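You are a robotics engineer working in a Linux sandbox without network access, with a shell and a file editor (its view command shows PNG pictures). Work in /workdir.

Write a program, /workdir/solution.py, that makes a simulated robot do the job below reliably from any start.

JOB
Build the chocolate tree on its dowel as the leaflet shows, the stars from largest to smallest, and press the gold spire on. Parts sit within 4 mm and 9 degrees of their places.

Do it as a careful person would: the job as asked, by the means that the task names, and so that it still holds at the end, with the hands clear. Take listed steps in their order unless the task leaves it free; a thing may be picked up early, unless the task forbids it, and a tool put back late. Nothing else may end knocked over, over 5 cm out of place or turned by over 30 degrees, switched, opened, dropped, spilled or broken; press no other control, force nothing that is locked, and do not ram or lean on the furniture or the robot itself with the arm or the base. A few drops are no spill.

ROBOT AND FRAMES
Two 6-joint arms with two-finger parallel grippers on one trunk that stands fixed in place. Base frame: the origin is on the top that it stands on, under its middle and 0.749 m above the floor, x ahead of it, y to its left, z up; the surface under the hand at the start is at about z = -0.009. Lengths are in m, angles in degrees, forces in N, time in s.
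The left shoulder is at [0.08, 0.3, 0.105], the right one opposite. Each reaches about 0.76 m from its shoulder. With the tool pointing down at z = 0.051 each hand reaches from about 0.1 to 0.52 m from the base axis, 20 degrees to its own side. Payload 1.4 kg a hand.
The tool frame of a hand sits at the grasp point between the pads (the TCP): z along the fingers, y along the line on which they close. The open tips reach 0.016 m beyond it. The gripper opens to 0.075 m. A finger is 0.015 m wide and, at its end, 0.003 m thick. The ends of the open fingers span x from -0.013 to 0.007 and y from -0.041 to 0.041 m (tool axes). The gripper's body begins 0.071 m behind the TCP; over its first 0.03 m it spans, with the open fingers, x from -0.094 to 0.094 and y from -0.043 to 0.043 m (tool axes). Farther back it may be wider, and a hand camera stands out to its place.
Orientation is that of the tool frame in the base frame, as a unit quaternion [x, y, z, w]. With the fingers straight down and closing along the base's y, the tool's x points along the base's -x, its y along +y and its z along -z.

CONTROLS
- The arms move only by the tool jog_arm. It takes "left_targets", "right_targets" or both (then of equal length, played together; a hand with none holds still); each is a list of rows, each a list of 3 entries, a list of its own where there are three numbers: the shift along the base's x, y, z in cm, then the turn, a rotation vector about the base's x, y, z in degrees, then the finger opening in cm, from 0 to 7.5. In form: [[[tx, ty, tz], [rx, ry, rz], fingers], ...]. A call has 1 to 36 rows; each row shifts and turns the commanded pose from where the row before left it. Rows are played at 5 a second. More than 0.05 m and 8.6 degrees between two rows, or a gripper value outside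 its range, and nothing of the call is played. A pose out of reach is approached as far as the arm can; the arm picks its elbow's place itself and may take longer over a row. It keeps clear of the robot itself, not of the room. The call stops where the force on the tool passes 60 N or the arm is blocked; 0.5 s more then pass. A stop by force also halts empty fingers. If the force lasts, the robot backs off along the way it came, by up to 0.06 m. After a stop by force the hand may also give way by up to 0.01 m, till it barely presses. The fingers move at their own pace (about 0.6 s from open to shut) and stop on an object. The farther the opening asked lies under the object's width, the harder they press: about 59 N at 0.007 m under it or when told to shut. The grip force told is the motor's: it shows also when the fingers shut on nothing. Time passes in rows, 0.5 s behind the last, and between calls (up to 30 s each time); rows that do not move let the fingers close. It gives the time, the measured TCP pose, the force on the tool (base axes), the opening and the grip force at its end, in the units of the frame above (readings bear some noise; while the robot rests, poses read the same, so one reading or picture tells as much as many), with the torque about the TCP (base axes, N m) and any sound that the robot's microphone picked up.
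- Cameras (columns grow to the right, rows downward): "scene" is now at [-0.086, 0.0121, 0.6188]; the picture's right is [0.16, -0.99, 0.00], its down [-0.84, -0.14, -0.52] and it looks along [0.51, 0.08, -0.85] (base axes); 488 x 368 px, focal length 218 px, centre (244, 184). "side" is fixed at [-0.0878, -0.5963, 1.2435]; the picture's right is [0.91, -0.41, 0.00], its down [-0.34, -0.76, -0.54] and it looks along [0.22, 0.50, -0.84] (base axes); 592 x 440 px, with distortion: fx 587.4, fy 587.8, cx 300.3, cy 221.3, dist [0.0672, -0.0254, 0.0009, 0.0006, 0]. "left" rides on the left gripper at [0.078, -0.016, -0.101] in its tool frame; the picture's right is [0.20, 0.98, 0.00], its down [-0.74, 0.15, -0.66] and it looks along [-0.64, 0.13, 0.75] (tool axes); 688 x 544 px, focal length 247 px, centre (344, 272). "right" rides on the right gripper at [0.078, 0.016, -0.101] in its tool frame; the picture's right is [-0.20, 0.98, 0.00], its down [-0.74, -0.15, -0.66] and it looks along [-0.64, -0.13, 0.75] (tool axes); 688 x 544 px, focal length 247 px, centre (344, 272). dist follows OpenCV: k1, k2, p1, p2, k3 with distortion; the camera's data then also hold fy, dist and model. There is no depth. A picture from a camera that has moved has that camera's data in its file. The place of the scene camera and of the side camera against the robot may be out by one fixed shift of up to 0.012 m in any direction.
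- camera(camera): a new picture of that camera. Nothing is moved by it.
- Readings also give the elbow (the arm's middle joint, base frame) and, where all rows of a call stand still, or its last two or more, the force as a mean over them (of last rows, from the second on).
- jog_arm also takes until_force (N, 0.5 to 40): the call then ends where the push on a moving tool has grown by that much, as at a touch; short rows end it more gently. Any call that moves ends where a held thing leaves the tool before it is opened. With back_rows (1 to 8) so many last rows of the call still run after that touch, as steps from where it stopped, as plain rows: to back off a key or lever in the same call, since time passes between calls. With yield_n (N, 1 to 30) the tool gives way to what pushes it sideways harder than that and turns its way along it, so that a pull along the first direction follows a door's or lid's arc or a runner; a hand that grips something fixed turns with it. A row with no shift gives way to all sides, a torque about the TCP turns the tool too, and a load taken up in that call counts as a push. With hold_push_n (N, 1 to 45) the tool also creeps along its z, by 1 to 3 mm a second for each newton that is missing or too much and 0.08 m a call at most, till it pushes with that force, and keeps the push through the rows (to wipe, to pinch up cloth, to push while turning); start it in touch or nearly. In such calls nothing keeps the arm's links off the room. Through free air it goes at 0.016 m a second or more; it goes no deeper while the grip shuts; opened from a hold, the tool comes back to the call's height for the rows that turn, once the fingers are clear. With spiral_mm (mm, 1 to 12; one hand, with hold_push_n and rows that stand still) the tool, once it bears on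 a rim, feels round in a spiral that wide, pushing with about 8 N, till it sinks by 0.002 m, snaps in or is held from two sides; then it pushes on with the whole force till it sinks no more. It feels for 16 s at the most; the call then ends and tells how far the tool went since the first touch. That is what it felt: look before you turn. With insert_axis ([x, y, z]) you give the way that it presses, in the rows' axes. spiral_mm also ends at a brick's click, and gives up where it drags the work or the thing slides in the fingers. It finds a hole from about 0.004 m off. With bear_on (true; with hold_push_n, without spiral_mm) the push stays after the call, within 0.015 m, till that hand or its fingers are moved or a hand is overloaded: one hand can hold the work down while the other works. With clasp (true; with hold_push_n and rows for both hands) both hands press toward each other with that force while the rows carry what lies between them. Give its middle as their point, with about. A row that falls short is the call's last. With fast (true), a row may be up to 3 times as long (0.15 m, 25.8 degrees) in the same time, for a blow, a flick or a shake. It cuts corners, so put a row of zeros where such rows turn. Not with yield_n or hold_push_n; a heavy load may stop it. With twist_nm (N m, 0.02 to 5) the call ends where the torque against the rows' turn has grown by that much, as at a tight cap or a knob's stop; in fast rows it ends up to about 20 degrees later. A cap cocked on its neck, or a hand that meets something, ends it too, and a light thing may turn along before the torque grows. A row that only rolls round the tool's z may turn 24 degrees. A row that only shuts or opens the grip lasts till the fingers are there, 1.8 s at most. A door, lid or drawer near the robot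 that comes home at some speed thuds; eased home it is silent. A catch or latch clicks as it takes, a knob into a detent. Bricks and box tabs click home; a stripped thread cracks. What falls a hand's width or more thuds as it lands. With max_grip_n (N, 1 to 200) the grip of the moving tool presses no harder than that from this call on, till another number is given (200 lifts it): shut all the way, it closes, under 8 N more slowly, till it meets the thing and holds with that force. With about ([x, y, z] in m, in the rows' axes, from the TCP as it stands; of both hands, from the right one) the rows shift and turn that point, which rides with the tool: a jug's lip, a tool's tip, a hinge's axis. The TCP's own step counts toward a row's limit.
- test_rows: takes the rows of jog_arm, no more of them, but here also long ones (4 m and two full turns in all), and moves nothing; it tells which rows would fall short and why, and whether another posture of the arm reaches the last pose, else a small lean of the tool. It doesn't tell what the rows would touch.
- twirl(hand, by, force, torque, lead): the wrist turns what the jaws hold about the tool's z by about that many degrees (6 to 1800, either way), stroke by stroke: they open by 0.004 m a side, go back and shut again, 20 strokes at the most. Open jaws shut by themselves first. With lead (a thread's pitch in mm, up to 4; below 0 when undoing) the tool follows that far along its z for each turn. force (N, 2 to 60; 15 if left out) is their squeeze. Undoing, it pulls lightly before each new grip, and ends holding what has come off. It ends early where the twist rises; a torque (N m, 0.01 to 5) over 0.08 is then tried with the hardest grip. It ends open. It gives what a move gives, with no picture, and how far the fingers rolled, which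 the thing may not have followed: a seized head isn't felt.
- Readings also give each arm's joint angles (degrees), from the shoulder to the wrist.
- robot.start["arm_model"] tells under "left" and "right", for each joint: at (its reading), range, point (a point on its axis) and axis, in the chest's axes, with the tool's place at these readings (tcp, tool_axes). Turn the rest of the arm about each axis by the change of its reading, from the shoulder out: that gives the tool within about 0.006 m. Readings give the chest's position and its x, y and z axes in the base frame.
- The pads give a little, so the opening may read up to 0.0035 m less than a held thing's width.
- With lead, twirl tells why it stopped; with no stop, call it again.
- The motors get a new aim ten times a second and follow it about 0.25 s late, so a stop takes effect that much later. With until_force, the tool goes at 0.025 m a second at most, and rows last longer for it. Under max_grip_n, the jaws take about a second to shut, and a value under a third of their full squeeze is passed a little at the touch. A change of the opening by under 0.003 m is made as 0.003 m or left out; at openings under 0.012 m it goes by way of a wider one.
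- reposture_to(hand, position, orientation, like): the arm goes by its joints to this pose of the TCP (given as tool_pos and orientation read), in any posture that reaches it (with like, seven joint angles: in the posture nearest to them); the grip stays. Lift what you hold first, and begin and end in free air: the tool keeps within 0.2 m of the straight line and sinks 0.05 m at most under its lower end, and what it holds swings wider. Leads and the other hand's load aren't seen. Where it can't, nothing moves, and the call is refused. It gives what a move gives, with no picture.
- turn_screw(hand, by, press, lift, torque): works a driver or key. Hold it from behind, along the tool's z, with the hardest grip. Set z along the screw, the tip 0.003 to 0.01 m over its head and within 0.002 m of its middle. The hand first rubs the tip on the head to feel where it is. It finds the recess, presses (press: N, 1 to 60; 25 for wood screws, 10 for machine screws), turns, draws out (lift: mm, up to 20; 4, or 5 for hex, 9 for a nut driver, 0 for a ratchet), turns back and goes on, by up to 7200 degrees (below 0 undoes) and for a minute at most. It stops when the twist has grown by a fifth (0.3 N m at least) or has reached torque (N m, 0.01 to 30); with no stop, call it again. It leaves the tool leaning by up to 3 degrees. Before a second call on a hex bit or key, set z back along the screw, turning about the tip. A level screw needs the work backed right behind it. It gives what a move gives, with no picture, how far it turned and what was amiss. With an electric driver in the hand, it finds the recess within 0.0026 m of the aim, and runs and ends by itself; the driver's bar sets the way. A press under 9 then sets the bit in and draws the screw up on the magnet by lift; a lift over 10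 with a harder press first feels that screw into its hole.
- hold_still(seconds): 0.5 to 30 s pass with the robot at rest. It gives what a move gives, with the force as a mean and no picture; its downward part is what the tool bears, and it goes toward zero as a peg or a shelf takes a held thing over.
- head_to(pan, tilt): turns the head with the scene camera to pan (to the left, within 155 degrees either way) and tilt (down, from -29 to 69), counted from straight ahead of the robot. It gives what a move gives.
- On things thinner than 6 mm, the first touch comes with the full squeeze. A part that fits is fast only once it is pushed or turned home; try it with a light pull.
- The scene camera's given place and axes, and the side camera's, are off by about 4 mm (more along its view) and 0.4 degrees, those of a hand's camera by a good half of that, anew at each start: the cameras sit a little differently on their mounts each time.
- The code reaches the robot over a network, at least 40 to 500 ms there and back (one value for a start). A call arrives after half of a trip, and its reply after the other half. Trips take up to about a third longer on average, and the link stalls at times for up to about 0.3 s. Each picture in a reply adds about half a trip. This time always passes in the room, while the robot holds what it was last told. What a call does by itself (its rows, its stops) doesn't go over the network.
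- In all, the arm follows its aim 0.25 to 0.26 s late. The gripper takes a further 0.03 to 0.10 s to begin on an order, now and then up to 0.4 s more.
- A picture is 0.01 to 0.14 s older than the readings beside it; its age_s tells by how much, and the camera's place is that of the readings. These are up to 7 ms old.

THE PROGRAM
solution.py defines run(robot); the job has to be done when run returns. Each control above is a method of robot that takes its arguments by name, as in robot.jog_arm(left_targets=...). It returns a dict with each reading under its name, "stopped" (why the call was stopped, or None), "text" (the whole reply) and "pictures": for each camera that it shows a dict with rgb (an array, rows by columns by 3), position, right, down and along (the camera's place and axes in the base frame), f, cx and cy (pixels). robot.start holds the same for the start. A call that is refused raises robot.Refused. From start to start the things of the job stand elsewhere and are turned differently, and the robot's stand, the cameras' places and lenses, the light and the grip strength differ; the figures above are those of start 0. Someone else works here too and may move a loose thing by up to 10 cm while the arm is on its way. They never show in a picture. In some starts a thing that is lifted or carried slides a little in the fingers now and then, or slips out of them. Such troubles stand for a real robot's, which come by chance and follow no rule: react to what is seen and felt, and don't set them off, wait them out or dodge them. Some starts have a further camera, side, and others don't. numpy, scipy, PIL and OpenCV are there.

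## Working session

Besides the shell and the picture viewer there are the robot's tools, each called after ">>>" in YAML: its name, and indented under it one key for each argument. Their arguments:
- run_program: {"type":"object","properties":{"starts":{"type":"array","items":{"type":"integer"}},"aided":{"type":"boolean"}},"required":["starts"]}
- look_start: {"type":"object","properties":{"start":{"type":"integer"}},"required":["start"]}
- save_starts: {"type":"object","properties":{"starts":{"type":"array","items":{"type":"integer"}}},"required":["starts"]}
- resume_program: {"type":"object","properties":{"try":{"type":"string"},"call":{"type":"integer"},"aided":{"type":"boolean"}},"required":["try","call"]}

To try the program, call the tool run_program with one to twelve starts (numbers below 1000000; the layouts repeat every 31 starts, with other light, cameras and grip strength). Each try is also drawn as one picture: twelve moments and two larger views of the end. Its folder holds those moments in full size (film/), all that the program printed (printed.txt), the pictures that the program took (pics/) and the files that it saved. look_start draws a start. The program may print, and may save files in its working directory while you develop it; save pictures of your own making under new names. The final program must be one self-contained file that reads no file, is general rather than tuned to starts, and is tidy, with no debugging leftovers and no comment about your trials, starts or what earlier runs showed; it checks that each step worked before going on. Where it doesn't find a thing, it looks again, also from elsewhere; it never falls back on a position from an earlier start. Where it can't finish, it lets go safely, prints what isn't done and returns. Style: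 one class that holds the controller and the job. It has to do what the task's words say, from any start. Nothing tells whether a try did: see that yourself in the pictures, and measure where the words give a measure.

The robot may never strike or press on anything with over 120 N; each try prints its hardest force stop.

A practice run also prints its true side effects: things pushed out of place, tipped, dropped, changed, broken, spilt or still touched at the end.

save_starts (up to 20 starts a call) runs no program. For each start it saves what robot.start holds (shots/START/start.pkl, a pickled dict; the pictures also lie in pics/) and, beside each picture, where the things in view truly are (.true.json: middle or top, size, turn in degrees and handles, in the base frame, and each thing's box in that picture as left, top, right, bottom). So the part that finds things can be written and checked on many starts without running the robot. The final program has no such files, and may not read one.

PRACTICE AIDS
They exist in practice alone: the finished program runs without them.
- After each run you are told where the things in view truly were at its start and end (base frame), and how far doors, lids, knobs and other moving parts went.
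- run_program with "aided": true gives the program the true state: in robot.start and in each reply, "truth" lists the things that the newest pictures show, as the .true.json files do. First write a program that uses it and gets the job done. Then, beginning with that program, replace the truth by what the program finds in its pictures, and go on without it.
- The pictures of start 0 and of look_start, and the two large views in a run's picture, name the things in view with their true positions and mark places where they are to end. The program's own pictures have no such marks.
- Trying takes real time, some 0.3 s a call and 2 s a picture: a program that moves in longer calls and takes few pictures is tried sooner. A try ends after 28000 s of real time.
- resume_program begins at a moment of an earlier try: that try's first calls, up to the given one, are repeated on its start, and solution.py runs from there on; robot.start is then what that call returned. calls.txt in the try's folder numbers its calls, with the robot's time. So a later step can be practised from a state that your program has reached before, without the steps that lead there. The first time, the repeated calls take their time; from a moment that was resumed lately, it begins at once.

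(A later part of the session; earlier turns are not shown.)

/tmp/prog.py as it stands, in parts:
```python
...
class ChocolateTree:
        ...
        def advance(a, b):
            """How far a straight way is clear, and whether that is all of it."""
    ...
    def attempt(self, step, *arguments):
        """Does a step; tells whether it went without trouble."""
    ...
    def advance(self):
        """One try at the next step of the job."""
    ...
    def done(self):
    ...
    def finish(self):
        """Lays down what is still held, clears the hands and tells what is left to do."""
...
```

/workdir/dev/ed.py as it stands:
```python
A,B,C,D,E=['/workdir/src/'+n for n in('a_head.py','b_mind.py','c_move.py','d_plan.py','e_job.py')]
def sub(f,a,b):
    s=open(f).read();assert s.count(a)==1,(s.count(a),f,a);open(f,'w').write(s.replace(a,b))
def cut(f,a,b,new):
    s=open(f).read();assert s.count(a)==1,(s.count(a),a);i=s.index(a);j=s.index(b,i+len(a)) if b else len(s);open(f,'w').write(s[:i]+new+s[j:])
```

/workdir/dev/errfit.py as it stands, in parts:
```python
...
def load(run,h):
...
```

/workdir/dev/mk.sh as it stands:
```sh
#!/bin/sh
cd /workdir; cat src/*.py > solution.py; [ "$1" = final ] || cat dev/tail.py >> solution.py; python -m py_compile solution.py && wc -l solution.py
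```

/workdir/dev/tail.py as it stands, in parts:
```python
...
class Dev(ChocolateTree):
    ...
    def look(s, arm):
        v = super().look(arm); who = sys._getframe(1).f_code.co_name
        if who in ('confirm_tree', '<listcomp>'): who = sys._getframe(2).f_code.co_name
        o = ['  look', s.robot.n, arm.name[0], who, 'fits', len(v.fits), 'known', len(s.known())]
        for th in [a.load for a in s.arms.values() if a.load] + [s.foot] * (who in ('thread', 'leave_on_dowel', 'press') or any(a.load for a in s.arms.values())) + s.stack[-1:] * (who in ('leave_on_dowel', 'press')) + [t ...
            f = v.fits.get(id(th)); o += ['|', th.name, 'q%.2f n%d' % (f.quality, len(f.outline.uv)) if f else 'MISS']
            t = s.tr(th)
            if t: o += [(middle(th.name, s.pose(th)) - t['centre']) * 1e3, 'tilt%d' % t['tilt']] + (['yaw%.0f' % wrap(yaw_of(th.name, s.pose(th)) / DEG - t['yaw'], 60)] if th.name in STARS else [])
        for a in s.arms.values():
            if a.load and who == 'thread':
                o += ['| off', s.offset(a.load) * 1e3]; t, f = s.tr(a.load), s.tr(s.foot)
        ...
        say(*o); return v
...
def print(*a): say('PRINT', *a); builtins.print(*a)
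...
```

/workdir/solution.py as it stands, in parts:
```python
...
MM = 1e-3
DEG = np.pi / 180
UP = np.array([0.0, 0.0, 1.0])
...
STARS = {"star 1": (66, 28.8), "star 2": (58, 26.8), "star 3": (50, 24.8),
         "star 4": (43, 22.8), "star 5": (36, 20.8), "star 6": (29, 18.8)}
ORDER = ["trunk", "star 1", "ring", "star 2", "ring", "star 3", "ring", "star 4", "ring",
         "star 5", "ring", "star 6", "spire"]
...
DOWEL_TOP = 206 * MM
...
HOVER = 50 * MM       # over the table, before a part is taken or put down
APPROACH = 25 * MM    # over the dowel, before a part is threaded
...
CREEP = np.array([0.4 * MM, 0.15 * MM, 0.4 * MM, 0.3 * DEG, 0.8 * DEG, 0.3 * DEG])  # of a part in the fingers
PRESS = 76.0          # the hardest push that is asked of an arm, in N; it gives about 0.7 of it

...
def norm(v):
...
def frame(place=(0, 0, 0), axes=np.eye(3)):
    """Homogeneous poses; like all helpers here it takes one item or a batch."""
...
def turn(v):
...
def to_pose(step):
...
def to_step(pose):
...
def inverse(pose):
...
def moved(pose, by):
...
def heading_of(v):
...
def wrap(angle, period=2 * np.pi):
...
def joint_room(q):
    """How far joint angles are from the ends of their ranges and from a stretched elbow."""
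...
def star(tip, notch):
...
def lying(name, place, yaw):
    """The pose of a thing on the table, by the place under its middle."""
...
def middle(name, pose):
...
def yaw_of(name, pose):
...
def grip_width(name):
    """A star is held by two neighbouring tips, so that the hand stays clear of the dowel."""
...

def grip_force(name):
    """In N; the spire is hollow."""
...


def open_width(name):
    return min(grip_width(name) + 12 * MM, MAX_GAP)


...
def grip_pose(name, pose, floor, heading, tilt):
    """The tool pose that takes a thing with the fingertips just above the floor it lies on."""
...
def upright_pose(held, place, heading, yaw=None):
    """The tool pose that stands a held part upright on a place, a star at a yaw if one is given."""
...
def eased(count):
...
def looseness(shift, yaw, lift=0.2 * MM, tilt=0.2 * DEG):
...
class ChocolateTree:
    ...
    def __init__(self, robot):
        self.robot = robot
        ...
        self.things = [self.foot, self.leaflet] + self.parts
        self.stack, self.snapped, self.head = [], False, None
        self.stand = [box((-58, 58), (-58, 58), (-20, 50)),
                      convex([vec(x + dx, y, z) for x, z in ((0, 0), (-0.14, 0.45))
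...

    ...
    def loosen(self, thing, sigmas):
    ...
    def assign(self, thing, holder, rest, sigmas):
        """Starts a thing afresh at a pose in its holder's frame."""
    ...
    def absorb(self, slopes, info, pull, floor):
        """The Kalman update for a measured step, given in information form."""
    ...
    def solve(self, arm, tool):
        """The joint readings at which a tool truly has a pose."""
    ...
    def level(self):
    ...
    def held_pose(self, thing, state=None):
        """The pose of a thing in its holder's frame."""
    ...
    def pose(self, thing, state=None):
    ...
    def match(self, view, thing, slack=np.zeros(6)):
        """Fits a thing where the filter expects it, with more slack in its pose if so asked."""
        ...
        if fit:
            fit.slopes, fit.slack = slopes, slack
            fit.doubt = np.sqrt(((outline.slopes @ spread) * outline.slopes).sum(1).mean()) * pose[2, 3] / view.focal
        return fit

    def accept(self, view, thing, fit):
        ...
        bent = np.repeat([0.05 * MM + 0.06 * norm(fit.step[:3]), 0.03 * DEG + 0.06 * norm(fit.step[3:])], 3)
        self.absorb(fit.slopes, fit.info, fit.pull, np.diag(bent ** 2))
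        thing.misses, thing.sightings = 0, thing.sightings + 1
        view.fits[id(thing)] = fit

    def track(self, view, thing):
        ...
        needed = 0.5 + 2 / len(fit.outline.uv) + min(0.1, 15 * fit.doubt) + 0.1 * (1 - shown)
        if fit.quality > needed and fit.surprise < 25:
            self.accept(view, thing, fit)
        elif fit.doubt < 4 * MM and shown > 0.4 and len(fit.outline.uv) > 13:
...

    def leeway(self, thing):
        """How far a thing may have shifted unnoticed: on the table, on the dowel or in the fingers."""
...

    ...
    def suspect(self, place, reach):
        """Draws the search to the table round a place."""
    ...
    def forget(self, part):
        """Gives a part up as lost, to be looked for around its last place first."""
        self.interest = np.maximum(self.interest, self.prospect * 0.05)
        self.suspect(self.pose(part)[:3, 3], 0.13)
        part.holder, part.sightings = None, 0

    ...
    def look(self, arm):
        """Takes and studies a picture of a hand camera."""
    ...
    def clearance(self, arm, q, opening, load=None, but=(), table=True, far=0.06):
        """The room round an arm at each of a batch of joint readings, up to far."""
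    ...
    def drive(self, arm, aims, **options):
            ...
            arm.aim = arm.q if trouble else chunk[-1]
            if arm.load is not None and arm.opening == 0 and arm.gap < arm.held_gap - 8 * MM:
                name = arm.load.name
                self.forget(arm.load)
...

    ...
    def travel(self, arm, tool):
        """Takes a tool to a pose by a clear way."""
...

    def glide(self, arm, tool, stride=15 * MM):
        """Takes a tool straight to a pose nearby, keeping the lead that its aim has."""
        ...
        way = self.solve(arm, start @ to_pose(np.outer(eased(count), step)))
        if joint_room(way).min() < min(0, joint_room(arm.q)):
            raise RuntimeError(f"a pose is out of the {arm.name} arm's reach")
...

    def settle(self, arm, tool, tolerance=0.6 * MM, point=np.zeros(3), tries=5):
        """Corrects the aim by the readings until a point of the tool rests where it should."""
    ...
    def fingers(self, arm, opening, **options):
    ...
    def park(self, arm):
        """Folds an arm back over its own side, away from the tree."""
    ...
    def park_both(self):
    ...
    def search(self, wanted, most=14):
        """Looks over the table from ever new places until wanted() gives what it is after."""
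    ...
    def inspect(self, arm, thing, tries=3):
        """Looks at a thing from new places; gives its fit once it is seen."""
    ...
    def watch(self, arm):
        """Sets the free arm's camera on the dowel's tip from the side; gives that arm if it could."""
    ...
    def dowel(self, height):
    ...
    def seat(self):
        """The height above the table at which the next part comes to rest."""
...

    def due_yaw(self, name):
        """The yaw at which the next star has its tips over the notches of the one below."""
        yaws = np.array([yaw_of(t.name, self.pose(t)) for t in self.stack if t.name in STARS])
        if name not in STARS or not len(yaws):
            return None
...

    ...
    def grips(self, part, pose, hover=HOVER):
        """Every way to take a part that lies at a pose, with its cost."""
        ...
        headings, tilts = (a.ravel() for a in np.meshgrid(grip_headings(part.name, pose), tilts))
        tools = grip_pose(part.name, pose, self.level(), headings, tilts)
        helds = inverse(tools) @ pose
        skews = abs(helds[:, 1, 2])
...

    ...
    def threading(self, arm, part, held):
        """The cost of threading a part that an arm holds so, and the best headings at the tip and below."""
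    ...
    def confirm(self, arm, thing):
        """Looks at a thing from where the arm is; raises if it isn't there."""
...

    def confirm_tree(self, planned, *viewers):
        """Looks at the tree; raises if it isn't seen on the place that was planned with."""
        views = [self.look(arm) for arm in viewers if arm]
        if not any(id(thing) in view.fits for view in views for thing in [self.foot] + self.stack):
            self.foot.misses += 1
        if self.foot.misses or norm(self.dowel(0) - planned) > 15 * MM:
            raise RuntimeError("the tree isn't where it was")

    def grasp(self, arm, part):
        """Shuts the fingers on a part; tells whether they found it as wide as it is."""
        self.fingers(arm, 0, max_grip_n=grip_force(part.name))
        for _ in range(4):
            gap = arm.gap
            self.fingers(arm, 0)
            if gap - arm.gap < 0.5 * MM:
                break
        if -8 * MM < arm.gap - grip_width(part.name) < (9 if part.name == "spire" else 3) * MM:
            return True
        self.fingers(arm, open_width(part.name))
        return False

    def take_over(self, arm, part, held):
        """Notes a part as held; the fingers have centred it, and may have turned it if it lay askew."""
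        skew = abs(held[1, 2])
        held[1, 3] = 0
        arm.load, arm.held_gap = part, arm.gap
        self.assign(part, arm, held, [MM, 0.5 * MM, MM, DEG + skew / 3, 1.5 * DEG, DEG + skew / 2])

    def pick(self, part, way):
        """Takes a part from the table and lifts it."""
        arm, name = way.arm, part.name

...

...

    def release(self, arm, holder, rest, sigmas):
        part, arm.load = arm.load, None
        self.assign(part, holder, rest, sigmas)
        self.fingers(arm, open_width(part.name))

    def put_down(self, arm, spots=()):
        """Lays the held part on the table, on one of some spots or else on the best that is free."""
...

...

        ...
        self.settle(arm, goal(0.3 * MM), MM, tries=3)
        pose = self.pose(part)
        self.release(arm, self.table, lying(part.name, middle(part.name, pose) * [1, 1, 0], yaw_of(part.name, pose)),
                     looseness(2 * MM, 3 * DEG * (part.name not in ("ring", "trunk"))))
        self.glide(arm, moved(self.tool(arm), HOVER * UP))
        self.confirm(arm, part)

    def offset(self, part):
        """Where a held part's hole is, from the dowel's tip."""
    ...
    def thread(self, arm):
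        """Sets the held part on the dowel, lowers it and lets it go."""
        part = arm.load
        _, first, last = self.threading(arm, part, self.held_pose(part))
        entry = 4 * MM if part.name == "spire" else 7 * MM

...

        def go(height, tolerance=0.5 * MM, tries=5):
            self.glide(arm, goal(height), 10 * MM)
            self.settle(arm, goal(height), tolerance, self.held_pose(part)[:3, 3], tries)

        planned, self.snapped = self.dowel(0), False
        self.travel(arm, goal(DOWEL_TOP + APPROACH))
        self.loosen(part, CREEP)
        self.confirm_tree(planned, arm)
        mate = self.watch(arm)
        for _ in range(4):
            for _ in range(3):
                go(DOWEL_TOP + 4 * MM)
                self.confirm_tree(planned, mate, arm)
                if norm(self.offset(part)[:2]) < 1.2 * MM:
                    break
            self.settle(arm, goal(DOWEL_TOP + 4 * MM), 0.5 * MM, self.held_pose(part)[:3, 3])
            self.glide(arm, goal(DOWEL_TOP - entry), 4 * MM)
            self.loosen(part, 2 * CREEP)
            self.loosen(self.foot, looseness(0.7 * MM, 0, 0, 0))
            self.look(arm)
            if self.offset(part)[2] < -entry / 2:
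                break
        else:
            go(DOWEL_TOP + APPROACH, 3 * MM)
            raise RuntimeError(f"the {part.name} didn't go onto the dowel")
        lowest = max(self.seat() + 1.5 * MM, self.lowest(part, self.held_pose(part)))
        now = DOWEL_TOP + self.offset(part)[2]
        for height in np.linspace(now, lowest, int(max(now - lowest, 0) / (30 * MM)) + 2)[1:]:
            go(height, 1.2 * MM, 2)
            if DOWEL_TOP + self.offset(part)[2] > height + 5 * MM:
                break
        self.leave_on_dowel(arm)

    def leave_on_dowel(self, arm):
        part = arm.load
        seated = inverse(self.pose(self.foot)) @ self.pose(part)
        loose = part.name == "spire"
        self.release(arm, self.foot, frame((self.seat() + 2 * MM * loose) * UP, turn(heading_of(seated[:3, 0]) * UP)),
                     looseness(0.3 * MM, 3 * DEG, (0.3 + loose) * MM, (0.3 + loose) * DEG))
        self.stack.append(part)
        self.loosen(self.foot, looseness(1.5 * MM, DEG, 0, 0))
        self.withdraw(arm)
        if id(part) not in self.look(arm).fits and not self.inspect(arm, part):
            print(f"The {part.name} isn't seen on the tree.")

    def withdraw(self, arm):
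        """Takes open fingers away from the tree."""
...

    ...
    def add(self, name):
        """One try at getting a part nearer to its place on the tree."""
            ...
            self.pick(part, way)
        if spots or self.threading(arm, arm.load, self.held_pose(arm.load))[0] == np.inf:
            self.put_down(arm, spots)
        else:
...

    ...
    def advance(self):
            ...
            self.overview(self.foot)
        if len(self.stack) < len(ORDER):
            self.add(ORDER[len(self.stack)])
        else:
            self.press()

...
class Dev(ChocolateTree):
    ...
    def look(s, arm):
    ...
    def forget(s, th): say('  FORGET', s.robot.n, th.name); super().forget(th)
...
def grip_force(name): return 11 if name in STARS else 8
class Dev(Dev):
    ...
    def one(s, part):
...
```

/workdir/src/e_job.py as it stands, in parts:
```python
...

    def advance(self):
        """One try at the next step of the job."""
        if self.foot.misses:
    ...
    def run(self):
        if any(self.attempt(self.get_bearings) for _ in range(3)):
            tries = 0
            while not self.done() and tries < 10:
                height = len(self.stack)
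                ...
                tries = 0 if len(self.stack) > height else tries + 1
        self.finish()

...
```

View /workdir/v/bias.png

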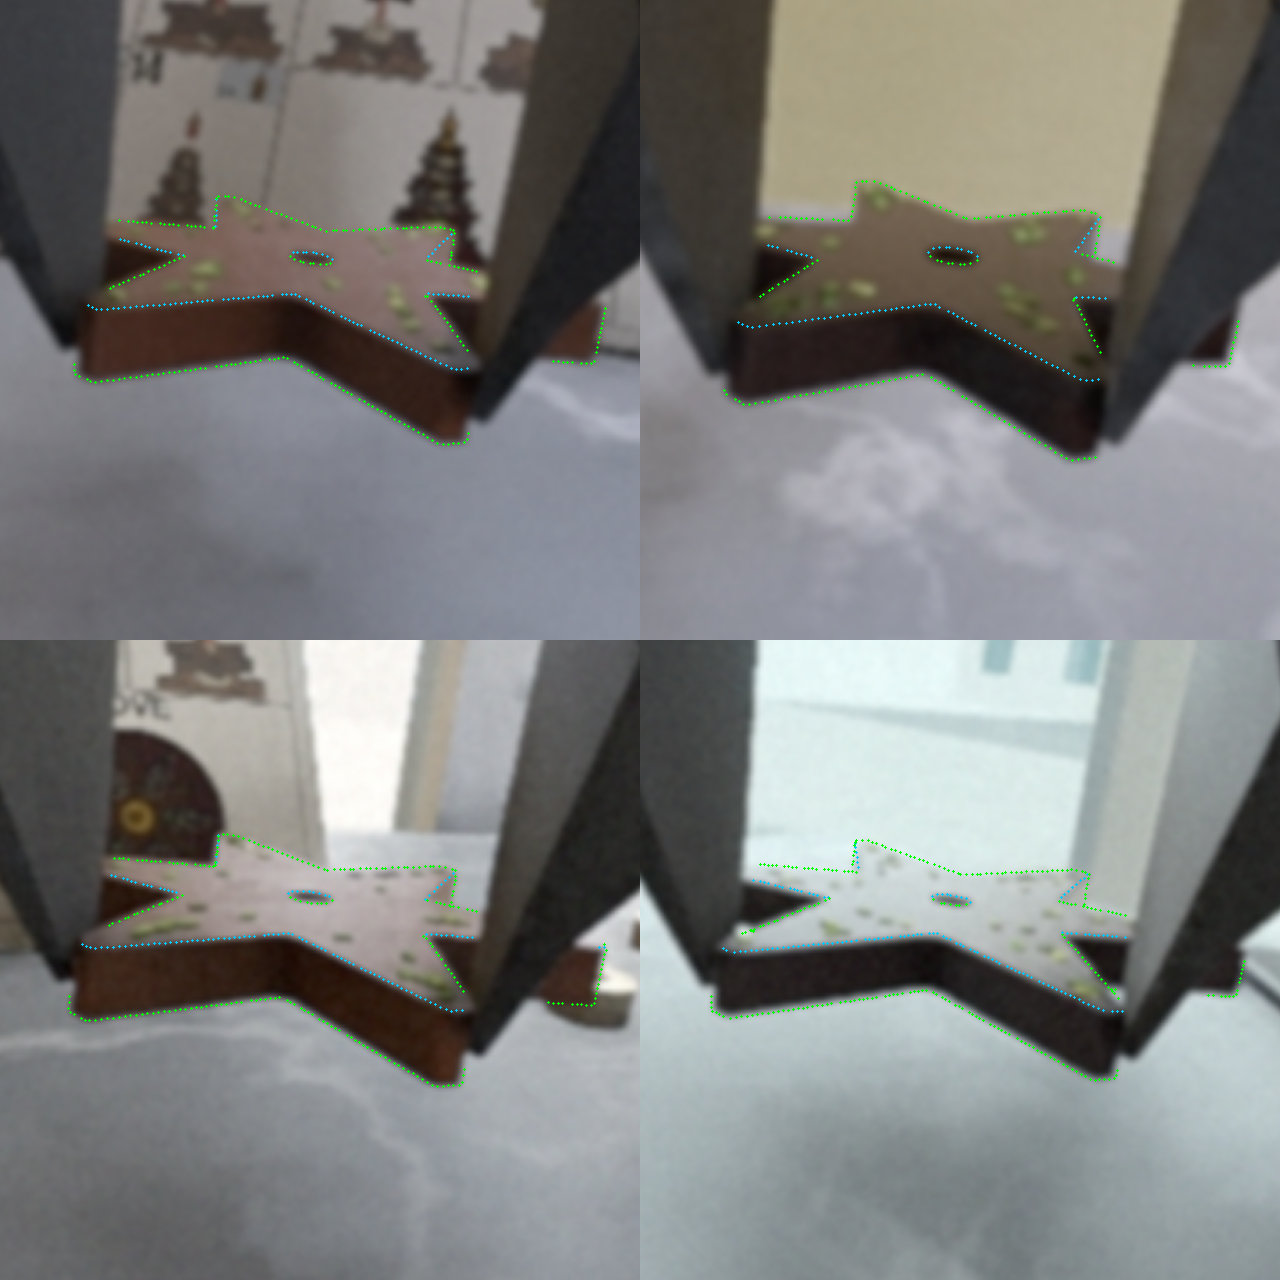

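```bash
cd /workdir; grep -hE "!|PRINT|FORGET" runs/019_*/dev.txt | cut -c1-200; cd dev; python - <<'E'
import pickle,glob
for d in sorted(glob.glob('/workdir/runs/019_*')):
    s,L=pickle.load(open(d+'/log.pkl','rb'))
    for i,(n,k,r) in enumerate(L):
        if r.get('stopped'):
            a='left' if 'left_targets' in k else 'right'
            print(d[-12:],i+1,r['stopped'],[(round(x[2][a+'_finger_gap']*1e3,1),x[2][a+'_gripper_force']) for x in L[i-1:i+4] if a+'_finger_gap' in x[2]], len(k[a+'_targets']), r['text'][:150].replace('\n','|'))
E
grep -A22 -E "PLAN.*spire" ../runs/018_start2/dev.txt | grep -E "thread|leave|press" | cut -c1-200 | tail -22
```

```text
   ! 100 stopped in row 27 (right hand): the held thing left the tool; the commanded pose is now the measured one []
  FORGET 100 star 1
PRINT Trouble: the star 1 slipped out of the fingers.
   ! 167 stopped in row 7 (left hand): the held thing left the tool; the commanded pose is now the measured one []
  FORGET 167 star 2
PRINT Trouble: the star 2 slipped out of the fingers.
   ! 218 stopped in row 7 (right hand): the held thing left the tool; the commanded pose is now the measured one []
  FORGET 218 star 3
PRINT Trouble: the star 3 slipped out of the fingers.
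  FORGET 335 spire
PRINT Trouble: the spire isn't where it was.
   ! 290 stopped in row 7 (left hand): the held thing left the tool; the commanded pose is now the measured one []
  FORGET 290 star 5
PRINT Trouble: the star 5 slipped out of the fingers.
/019_start16 100 stopped in row 27 (right hand): the held thing left the tool; the commanded pose is now the measured one [(43.2, 0.2), (0.0, 30.3)] 29 clock: 143.2|left_tool_pos: [0.2532, 0.349, 0.2929]|left_orientation: [-0.125, 0.915, 0.044, 0.382]|left_contact_force: [0.2, -0.5, 0.4]|left_moment: 
s/019_start5 167 stopped in row 7 (left hand): the held thing left the tool; the commanded pose is now the measured one [(29.5, 0.1), (0.0, 0.0)] 7 clock: 289.2|left_tool_pos: [0.346, 0.0974, 0.0335]|left_orientation: [0.276, 0.891, -0.103, 0.347]|left_contact_force: [-0.3, -0.1, 0.6]|left_moment:
s/019_start5 218 stopped in row 7 (right hand): the held thing left the tool; the commanded pose is now the measured one [(52.6, 11.6), (37.4, 0.1), (0.0, 24.5), (0.0, 24.8)] 7 clock: 363.2|left_tool_pos: [0.2627, 0.3542, 0.2986]|left_orientation: [-0.117, 0.906, 0.065, 0.401]|left_contact_force: [1.2, -0.1, 0.1]|left_moment:
s/019_start7 290 stopped in row 7 (left hand): the held thing left the tool; the commanded pose is now the measured one [(39.1, 10.8), (29.2, 0.0), (0.0, 4.4)] 7 clock: 501.5|left_tool_pos: [0.5958, 0.3917, 0.0794]|left_orientation: [0.098, 0.932, -0.009, 0.348]|left_contact_force: [-0.5, 0.5, 0.0]|left_moment:
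  look 683 r thread fits 7 known 15 | spire q0.87 n122 [-0.9 -6.8  1.5] tilt1 | foot q0.95 n12 [-1.3 -7.6  0.7] tilt0 | off [-2.2  2.2 20.8] true [-2.  2. 20.]
  look 692 l thread fits 8 known 15 | spire q0.95 n58 [-2.1 -7.   1.1] tilt1 | foot q0.98 n31 [-1.3 -7.6  0.7] tilt0 | off [ 0.2 -0.3  2.5] true [ 1. -1.  2.]
  look 693 r thread fits 7 known 15 | spire q0.82 n100 [-1.2 -8.   1.3] tilt1 | foot MISS [-1.3 -7.7  0.7] tilt0 | off [ 1.2 -1.2  2.6] true [ 1. -1.  2.]
  look 699 l thread fits 8 known 15 | spire q1.01 n61 [-1.6 -7.7  0.7] tilt1 | foot q0.98 n31 [-1.3 -7.7  0.7] tilt0 | off [-0.1  0.2  4. ] true [0. 0. 4.]
  look 700 r thread fits 6 known 15 | spire q0.82 n103 [-1.4 -7.8  0.9] tilt1 | foot MISS [-1.3 -7.7  0.7] tilt0 | off [0.1 0.2 4.2] true [0. 0. 4.]
  look 702 r thread fits 6 known 15 | spire q0.80 n74 [-1.4 -7.8  1.7] tilt1 | foot MISS [-1.1 -7.7  0.7] tilt0 | off [-0.3 -0.4 -2. ] true [ 0.  0. -3.]
  look 706 l thread fits 8 known 15 | spire q0.98 n58 [-1.6 -7.6  0.9] tilt1 | foot q0.98 n32 [-1.1 -7.7  0.7] tilt0 | off [-0.3 -0.   4.2] true [0. 0. 4.]
  look 707 r thread fits 6 known 15 | spire q0.83 n102 [-1.3 -7.6  1. ] tilt1 | foot MISS [-1.1 -7.7  0.7] tilt0 | off [-0.1 -0.   4.3] true [0. 0. 4.]
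  look 709 r thread fits 6 known 15 | spire q0.81 n78 [-0.9 -7.7  1.4] tilt1 | foot MISS [-1.  -7.8  0.7] tilt0 | off [-0.8  0.1 -1.3] true [-1.  0. -2.]
  look 716 l thread fits 8 known 15 | spire q0.97 n62 [-1.3 -7.9  0.7] tilt1 | foot q0.98 n32 [-1.  -7.8  0.7] tilt0 | off [-0.1 -0.1  5. ] true [0. 0. 5.]
  look 717 r thread fits 6 known 15 | spire q0.84 n109 [-1.2 -8.1  1. ] tilt1 | foot MISS [-1.1 -7.8  0.7] tilt0 | off [-0.  -0.2  5.3] true [0. 0. 5.]
  look 722 r thread fits 6 known 15 | spire q0.82 n74 [-1.4 -7.5  1.5] tilt1 | foot MISS [-1.4 -7.9  0.7] tilt0 | off [ 1.3 -0.3 -1.2] true [ 1. -1. -2.]
  look 729 l thread fits 8 known 15 | spire q0.99 n57 [-0.8 -7.9  1.4] tilt1 | foot q0.95 n32 [-1.2 -7.9  0.7] tilt0 | off [-0.4  0.   3.7] true [-1.  0.  3.]
  look 730 r thread fits 6 known 15 | spire q0.84 n103 [-0.9 -7.8  1.7] tilt1 | foot MISS [-1.2 -7.9  0.7] tilt0 | off [-0.7  0.1  4. ] true [-1.  0.  3.]
  look 735 r thread fits 6 known 15 | spire q0.77 n74 [-0.5 -8.   1.6] tilt1 | foot MISS [-0.9 -8.   0.7] tilt0 | off [-0.6 -0.1 -2.1] true [-1.  0. -3.]
  look 740 r leave_on_dowel fits 4 known 15 | foot MISS [-0.6 -6.4  0.7] tilt0 | spire q0.93 n133 [-0.8 -6.8  1.6] tilt0
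  look 748 r press fits 1 known 15 | foot MISS [-0.6 -7.2  0.7] tilt0 | spire q0.88 n163 [-0.8 -7.9  1.4] tilt0
  look 754 r press fits 2 known 15 | foot MISS [-1.  -7.5  0.8] tilt0 | spire q0.81 n249 [-1.1 -7.8  1.7] tilt0
```

```bash
cd /workdir/dev; cp -r ../src ../dev/src_018; python - <<'E'
from ed import *
cut(A,'def grip_force(name):','def open_width','')
sub(A,'''PRESS = 76.0 ''','''GENTLE = 8            # a grip, in N, that hollow chocolate stands
PRESS = 76.0 ''')

# ---- seeing
sub(B,'''            fit.slopes, fit.slack = slopes, slack
''','''            fit.slopes, fit.slack, fit.eye = slopes, slack, inverse(pose)[:3, 3]
''')
sub(B,'''        self.absorb(fit.slopes, fit.info, fit.pull, np.diag(bent ** 2))
''','''        # A hand sees its own load at a shallow angle, and misjudges how far away that is.
        depth = np.r_[fit.eye, 0, 0, 0] * 0.01 * (thing.holder is view.arm)
        self.absorb(fit.slopes, fit.info, fit.pull, np.diag(bent ** 2) + np.outer(depth, depth))
''')
cut(B,'''        if fit.quality > needed and fit.surprise < 25:
''','''    def leeway''','''        good = fit.quality > needed and fit.surprise < 25
        shaky = not good or fit.quality < 0.8 and any(thing is arm.load for arm in self.arms.values())
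        if shaky and fit.doubt < 4 * MM and shown > 0.4 and len(fit.outline.uv) > 13:
            loose = self.match(view, thing, self.leeway(thing))
            if loose and loose.quality > max(needed + 0.1, fit.quality + 0.1 * (fit.surprise < 25)):
                fit, good = loose, True
            elif fit.quality < 0.4 and shown > 0.6:
                thing.misses += 1
        if good:
            self.accept(view, thing, fit)
        return shown

''')
sub(B,'''        self.stack, self.snapped, self.head = [], False, None
''','''        self.stack, self.stray, self.snapped, self.head = [], None, False, None
''')
sub(B,'''        self.suspect(self.pose(part)[:3, 3], 0.13)
''','''        place = self.pose(part)[:3, 3]
        self.suspect(place, 0.13)
        if norm((place - self.dowel(0))[:2]) < 20 * MM:
            self.stray = part
''')

# ---- moving
sub(C,'''            if arm.load is not None and arm.opening == 0 and arm.gap < arm.held_gap - 8 * MM:
''','''            if arm.load is not None and (arm.gap < arm.held_gap - 8 * MM or "left the tool" in str(trouble)):
''')

# ---- planning
sub(D,'''        tools = grip_pose(part.name, pose, self.level(), headings, tilts)
''','''        tools = grip_pose(part.name, pose, self.floor(part), headings, tilts)
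''')
sub(D,'''    def due_yaw(self, name):
        """The yaw at which the next star has its tips over the notches of the one below."""
        yaws = np.array([yaw_of(t.name, self.pose(t)) for t in self.stack if t.name in STARS])
''','''    def floor(self, part):
        return self.pose(part)[2, 3] if part.holder is self.foot else self.level()

    def due_yaw(self, name):
        """The yaw at which the topmost star has its tips over the notches of the one below."""
        yaws = np.array([yaw_of(t.name, self.pose(t)) for t in self.stack if t.name in STARS and t.name != name])
''')

# ---- job
cut(E,'''    def confirm_tree(''','''    def take_over''','''    def confirm_tree(self, planned, *viewers):
        """Looks at the tree and gives the views; raises if it isn't seen on the place that was planned with."""
        views = [self.look(arm) for arm in viewers if arm]
        if not any(id(thing) in view.fits for view in views for thing in [self.foot] + self.stack):
            self.foot.misses += 1
        if self.foot.misses or norm(self.dowel(0) - planned) > 15 * MM:
            raise RuntimeError("the tree isn't where it was")
        return views

    def grasp(self, arm, part):
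        """Shuts the fingers on a part; tells whether they found it as wide as it is."""
        self.fingers(arm, 0, max_grip_n=GENTLE)
        for _ in range(4):
            gap = arm.gap
            self.fingers(arm, 0)
            if gap - arm.gap < 0.5 * MM:
                break
        if not -8 * MM < arm.gap - grip_width(part.name) < (9 if part.name == "spire" else 3) * MM:
            self.fingers(arm, open_width(part.name))
            return False
        # A star juts out and needs a firm grip, which is built up for as long as it doesn't give.
        for force in (17, 27, 40) * (part.name in STARS):
            gap = arm.gap
            self.fingers(arm, 0, max_grip_n=force)
            if gap - arm.gap > 1.1 * MM:
                self.fingers(arm, 0, max_grip_n=force / 1.6)
                break
        return True

''')
cut(E,'''    def pick(''','''    def release''','''    def take(self, part, way):
        """Brings the fingers down round a part and shuts them."""
        arm, name = way.arm, part.name

        def goal(lift):
            return grip_pose(name, self.pose(part), self.floor(part) + lift, way.heading, way.tilt)

        arm.opening = open_width(name) + 20 * MM * way.skew
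        self.travel(arm, goal(way.hover))
        planned = goal(0)
        self.confirm(arm, part)
        room = self.clearance(arm, self.solve(arm, goal(0))[None], arm.opening, None, [part], False)[0]
        if norm(goal(0)[:3, 3] - planned[:3, 3]) > 15 * MM or room < 0:
            raise RuntimeError(f"things have moved round the {name}")
        above = (25 * MM if name == "spire" else part.shape.height) + 3 * MM
        self.glide(arm, goal(above))
        self.settle(arm, goal(above), MM)
        self.confirm(arm, part)
        self.settle(arm, goal(above))
        self.glide(arm, goal(MM), 8 * MM)
        self.settle(arm, goal(0), 0.8 * MM, tries=3)
        held = inverse(self.tool(arm)) @ self.pose(part)
        if not self.grasp(arm, part):
            self.glide(arm, goal(way.hover))
            self.loosen(part, self.leeway(part) / 2)
            raise RuntimeError(f"the grip on the {name} went wrong")
        self.take_over(arm, part, held)

    def pick(self, part, way):
        self.take(part, way)
        self.glide(way.arm, moved(self.tool(way.arm), way.hover * UP))
        self.look(way.arm)

    def well_held(self, part):
        """Whether a part in the fingers is still seen, and much as it was taken."""
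        slide = self.state[part.error.at]
        return part.misses < 2 and norm(slide[:3]) < 15 * MM and norm(slide[3:]) < 14 * DEG

''')
cut(E,'''        planned, self.snapped = self.dowel(0), False
''','''    def withdraw''','''        planned, self.snapped = self.dowel(0), False
        self.travel(arm, goal(DOWEL_TOP + APPROACH))
        self.loosen(part, self.leeway(part))
        self.confirm_tree(planned, arm)
        if not self.well_held(part):
            raise RuntimeError(f"the {part.name} has slid in the fingers")
        mate = self.watch(arm)
        for _ in range(4):
            for _ in range(3):
                go(DOWEL_TOP + 4 * MM)
                self.loosen(part, CREEP)
                self.confirm_tree(planned, mate, arm)
                if norm(self.offset(part)[:2]) < 1.2 * MM:
                    break
            self.settle(arm, goal(DOWEL_TOP + 4 * MM), 0.5 * MM, self.held_pose(part)[:3, 3])
            self.glide(arm, goal(DOWEL_TOP - entry), 4 * MM)
            if self.entered(part, arm, mate):
                break
            self.loosen(part, self.leeway(part) / 2)
        else:
            go(DOWEL_TOP + APPROACH, 3 * MM)
            part.misses += 2
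            raise RuntimeError(f"the {part.name} didn't go onto the dowel")
        lowest = max(self.seat() + 1.5 * MM, self.lowest(part, self.held_pose(part)))
        now = DOWEL_TOP + self.offset(part)[2]
        for height in np.linspace(now, lowest, int(max(now - lowest, 0) / (30 * MM)) + 2)[1:]:
            go(height, 1.2 * MM, 2)
            if DOWEL_TOP + self.offset(part)[2] > height + 5 * MM:
                break
        self.leave_on_dowel(arm)

    def entered(self, part, *viewers):
        """Whether a held part is seen to have the dowel's tip in its hole; the spire's hole is a tight one."""
        self.loosen(part, 2 * CREEP)
        self.loosen(self.foot, looseness(0.7 * MM, 0, 0, 0))
        seen = [id(part) in self.look(arm).fits for arm in viewers if arm]
        *aside, height = self.offset(part)
        return any(seen) and norm(aside) < 3 * MM and height < (-0.7 if part.name == "spire" else -3.5) * MM

    def seat_on_dowel(self, part, yaw, doubt):
        """Notes a part as lying on the others on the dowel."""
        loose = part.name == "spire"
        axes = turn((yaw - heading_of(self.pose(self.foot)[:3, 0])) * UP)
        self.assign(part, self.foot, frame((self.seat() + 2 * MM * loose) * UP, axes),
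                    looseness(0.3 * MM, doubt, (0.3 + loose) * MM, (0.3 + loose) * DEG))
        self.stack.append(part)

    def leave_on_dowel(self, arm):
        part, arm.load = arm.load, None
        self.seat_on_dowel(part, heading_of(self.pose(part)[:3, 0]), 3 * DEG)
        self.fingers(arm, open_width(part.name))
        self.loosen(self.foot, looseness(1.5 * MM, DEG, 0, 0))
        self.withdraw(arm)
        if id(part) not in self.look(arm).fits:
            self.forget(self.stack.pop())

    def seek(self, part):
        """Looks for a part that was last seen at the dowel: on the tree, and else on the table."""
        for arm in sorted(self.arms.values(), key=lambda a: norm(self.tool(a)[:3, 3] - self.dowel(self.seat()))):
            if arm.opening == 0 and arm.gap < 15 * MM:
                self.fingers(arm, open_width(part.name))
                self.withdraw(arm)
            self.seat_on_dowel(part, self.due_yaw(part.name) or 0, 10 * DEG)
            if self.inspect(arm, part):
                self.stray = None
                return
            self.forget(self.stack.pop())
            self.park(arm)
        if not self.search(lambda: part.holder, 5):
            raise RuntimeError(f"the {part.name} is seen neither on the tree nor on the table")

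    def askew(self, part):
        due = self.due_yaw(part.name)
        return due is not None and abs(wrap(yaw_of(part.name, self.pose(part)) - due, 60 * DEG)) > 5 * DEG

    def true_up(self, star):
        """Takes the topmost star by two tips again and turns it to its yaw."""
        self.park_both()
        ways = self.grips(star, self.pose(star), 0.6 * HOVER)
        if not ways:
            raise RuntimeError(f"the {star.name} can't be reached on the tree")
        way = min(ways, key=lambda w: w.cost + ((w.tilt - 40 * DEG) / (20 * DEG)) ** 2 + self.rng.uniform(0, 0.3))
        self.take(star, way)
        held = self.held_pose(self.stack.pop())
        tool = upright_pose(held, self.dowel(self.seat() + 1.5 * MM), way.heading, self.due_yaw(star.name))
        try:
            self.glide(way.arm, tool, 4 * MM, held[:3, 3])
            self.settle(way.arm, tool, 1.2 * MM, held[:3, 3], 2)
        finally:
            if way.arm.load:
                self.leave_on_dowel(way.arm)

''')
sub(E,'''    def release(self, arm, holder, rest, sigmas):
        part, arm.load = arm.load, None
        self.assign(part, holder, rest, sigmas)
        self.fingers(arm, open_width(part.name))

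''','')
sub(E,'''        pose = self.pose(part)
        self.release(arm, self.table, lying(part.name, middle(part.name, pose) * [1, 1, 0], yaw_of(part.name, pose)),
                     looseness(2 * MM, 3 * DEG * (part.name not in ("ring", "trunk"))))
''','''        pose, arm.load = self.pose(part), None
        self.assign(part, self.table, lying(part.name, middle(part.name, pose) * [1, 1, 0], yaw_of(part.name, pose)),
                    looseness(2 * MM, 3 * DEG * (part.name not in ("ring", "trunk"))))
        self.fingers(arm, open_width(part.name))
''')
sub(E,'''        if spots or self.threading(arm, arm.load, self.held_pose(arm.load))[0] == np.inf:
''','''        part = arm.load
        if spots or not self.well_held(part) or self.threading(arm, part, self.held_pose(part))[0] == np.inf:
''')
sub(E,'''        if len(self.stack) < len(ORDER):
            self.add(ORDER[len(self.stack)])
''','''        if self.stray and self.stray.holder is None:
            return self.seek(self.stray)
        self.stray = None
        if self.stack and self.askew(self.stack[-1]) and not any(arm.load for arm in self.arms.values()):
            self.true_up(self.stack[-1])
        elif len(self.stack) < len(ORDER):
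            self.add(ORDER[len(self.stack)])
''')
cut(C,'''    def glide(''','''        if joint_room(way).min()''','''    def glide(self, arm, tool, stride=15 * MM, point=np.zeros(3)):
        """Takes a point of the tool straight to its place at a pose nearby, keeping the lead that the aim has."""
        start = self.tool(arm) @ frame(point)
        step = to_step(inverse(start) @ tool @ frame(point))
        count = int(1.6 * max(norm(step[:3]) / stride, norm(step[3:]) / (5 * DEG))) + 1
        way = self.solve(arm, start @ to_pose(np.outer(eased(count), step)) @ frame(-point))
''')
sub(E,'''            self.glide(arm, goal(height), 10 * MM)
''','''            self.glide(arm, goal(height), 10 * MM, self.held_pose(part)[:3, 3])
''')
E
./mk.sh; python -m pyflakes ../solution.py 2>/dev/null | head
```

```text
1931 solution.py
```

```bash
cd /workdir/dev; python - <<'E'
from ed import *
sub(E,'if arm.opening == 0 and arm.gap < 15 * MM:','if arm.opening == 0:')
sub(E,'''        if self.stack and self.askew(self.stack[-1]) and not any(arm.load for arm in self.arms.values()):
''','''        if self.stack and tries < 4 and self.askew(self.stack[-1]) and not any(a.load for a in self.arms.values()):
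''')
sub(E,'''    def advance(self):
        """One try at the next step of the job."""''','''    def advance(self, tries):
        """One more try at the next step of the job."""''')
cut(E,'''            tries = 0
''','''        self.finish()''','''            tries = height = 0
            while not self.done() and tries < 12:
                self.attempt(self.advance, tries)
                tries = 0 if len(self.stack) > height else tries + 1
                height = max(height, len(self.stack))
''')
T='/workdir/dev/tail.py'
sub(T,"if who in ('confirm_tree', '<listcomp>'): who = sys._getframe(2).f_code.co_name","k = 1\n        while who in ('confirm_tree', '<listcomp>'): k += 1; who = sys._getframe(k).f_code.co_name")
sub(T,"if a.load and who == 'thread':","if a.load and who in ('thread', 'entered'):")
E
./mk.sh
```

```text
1932 solution.py
```

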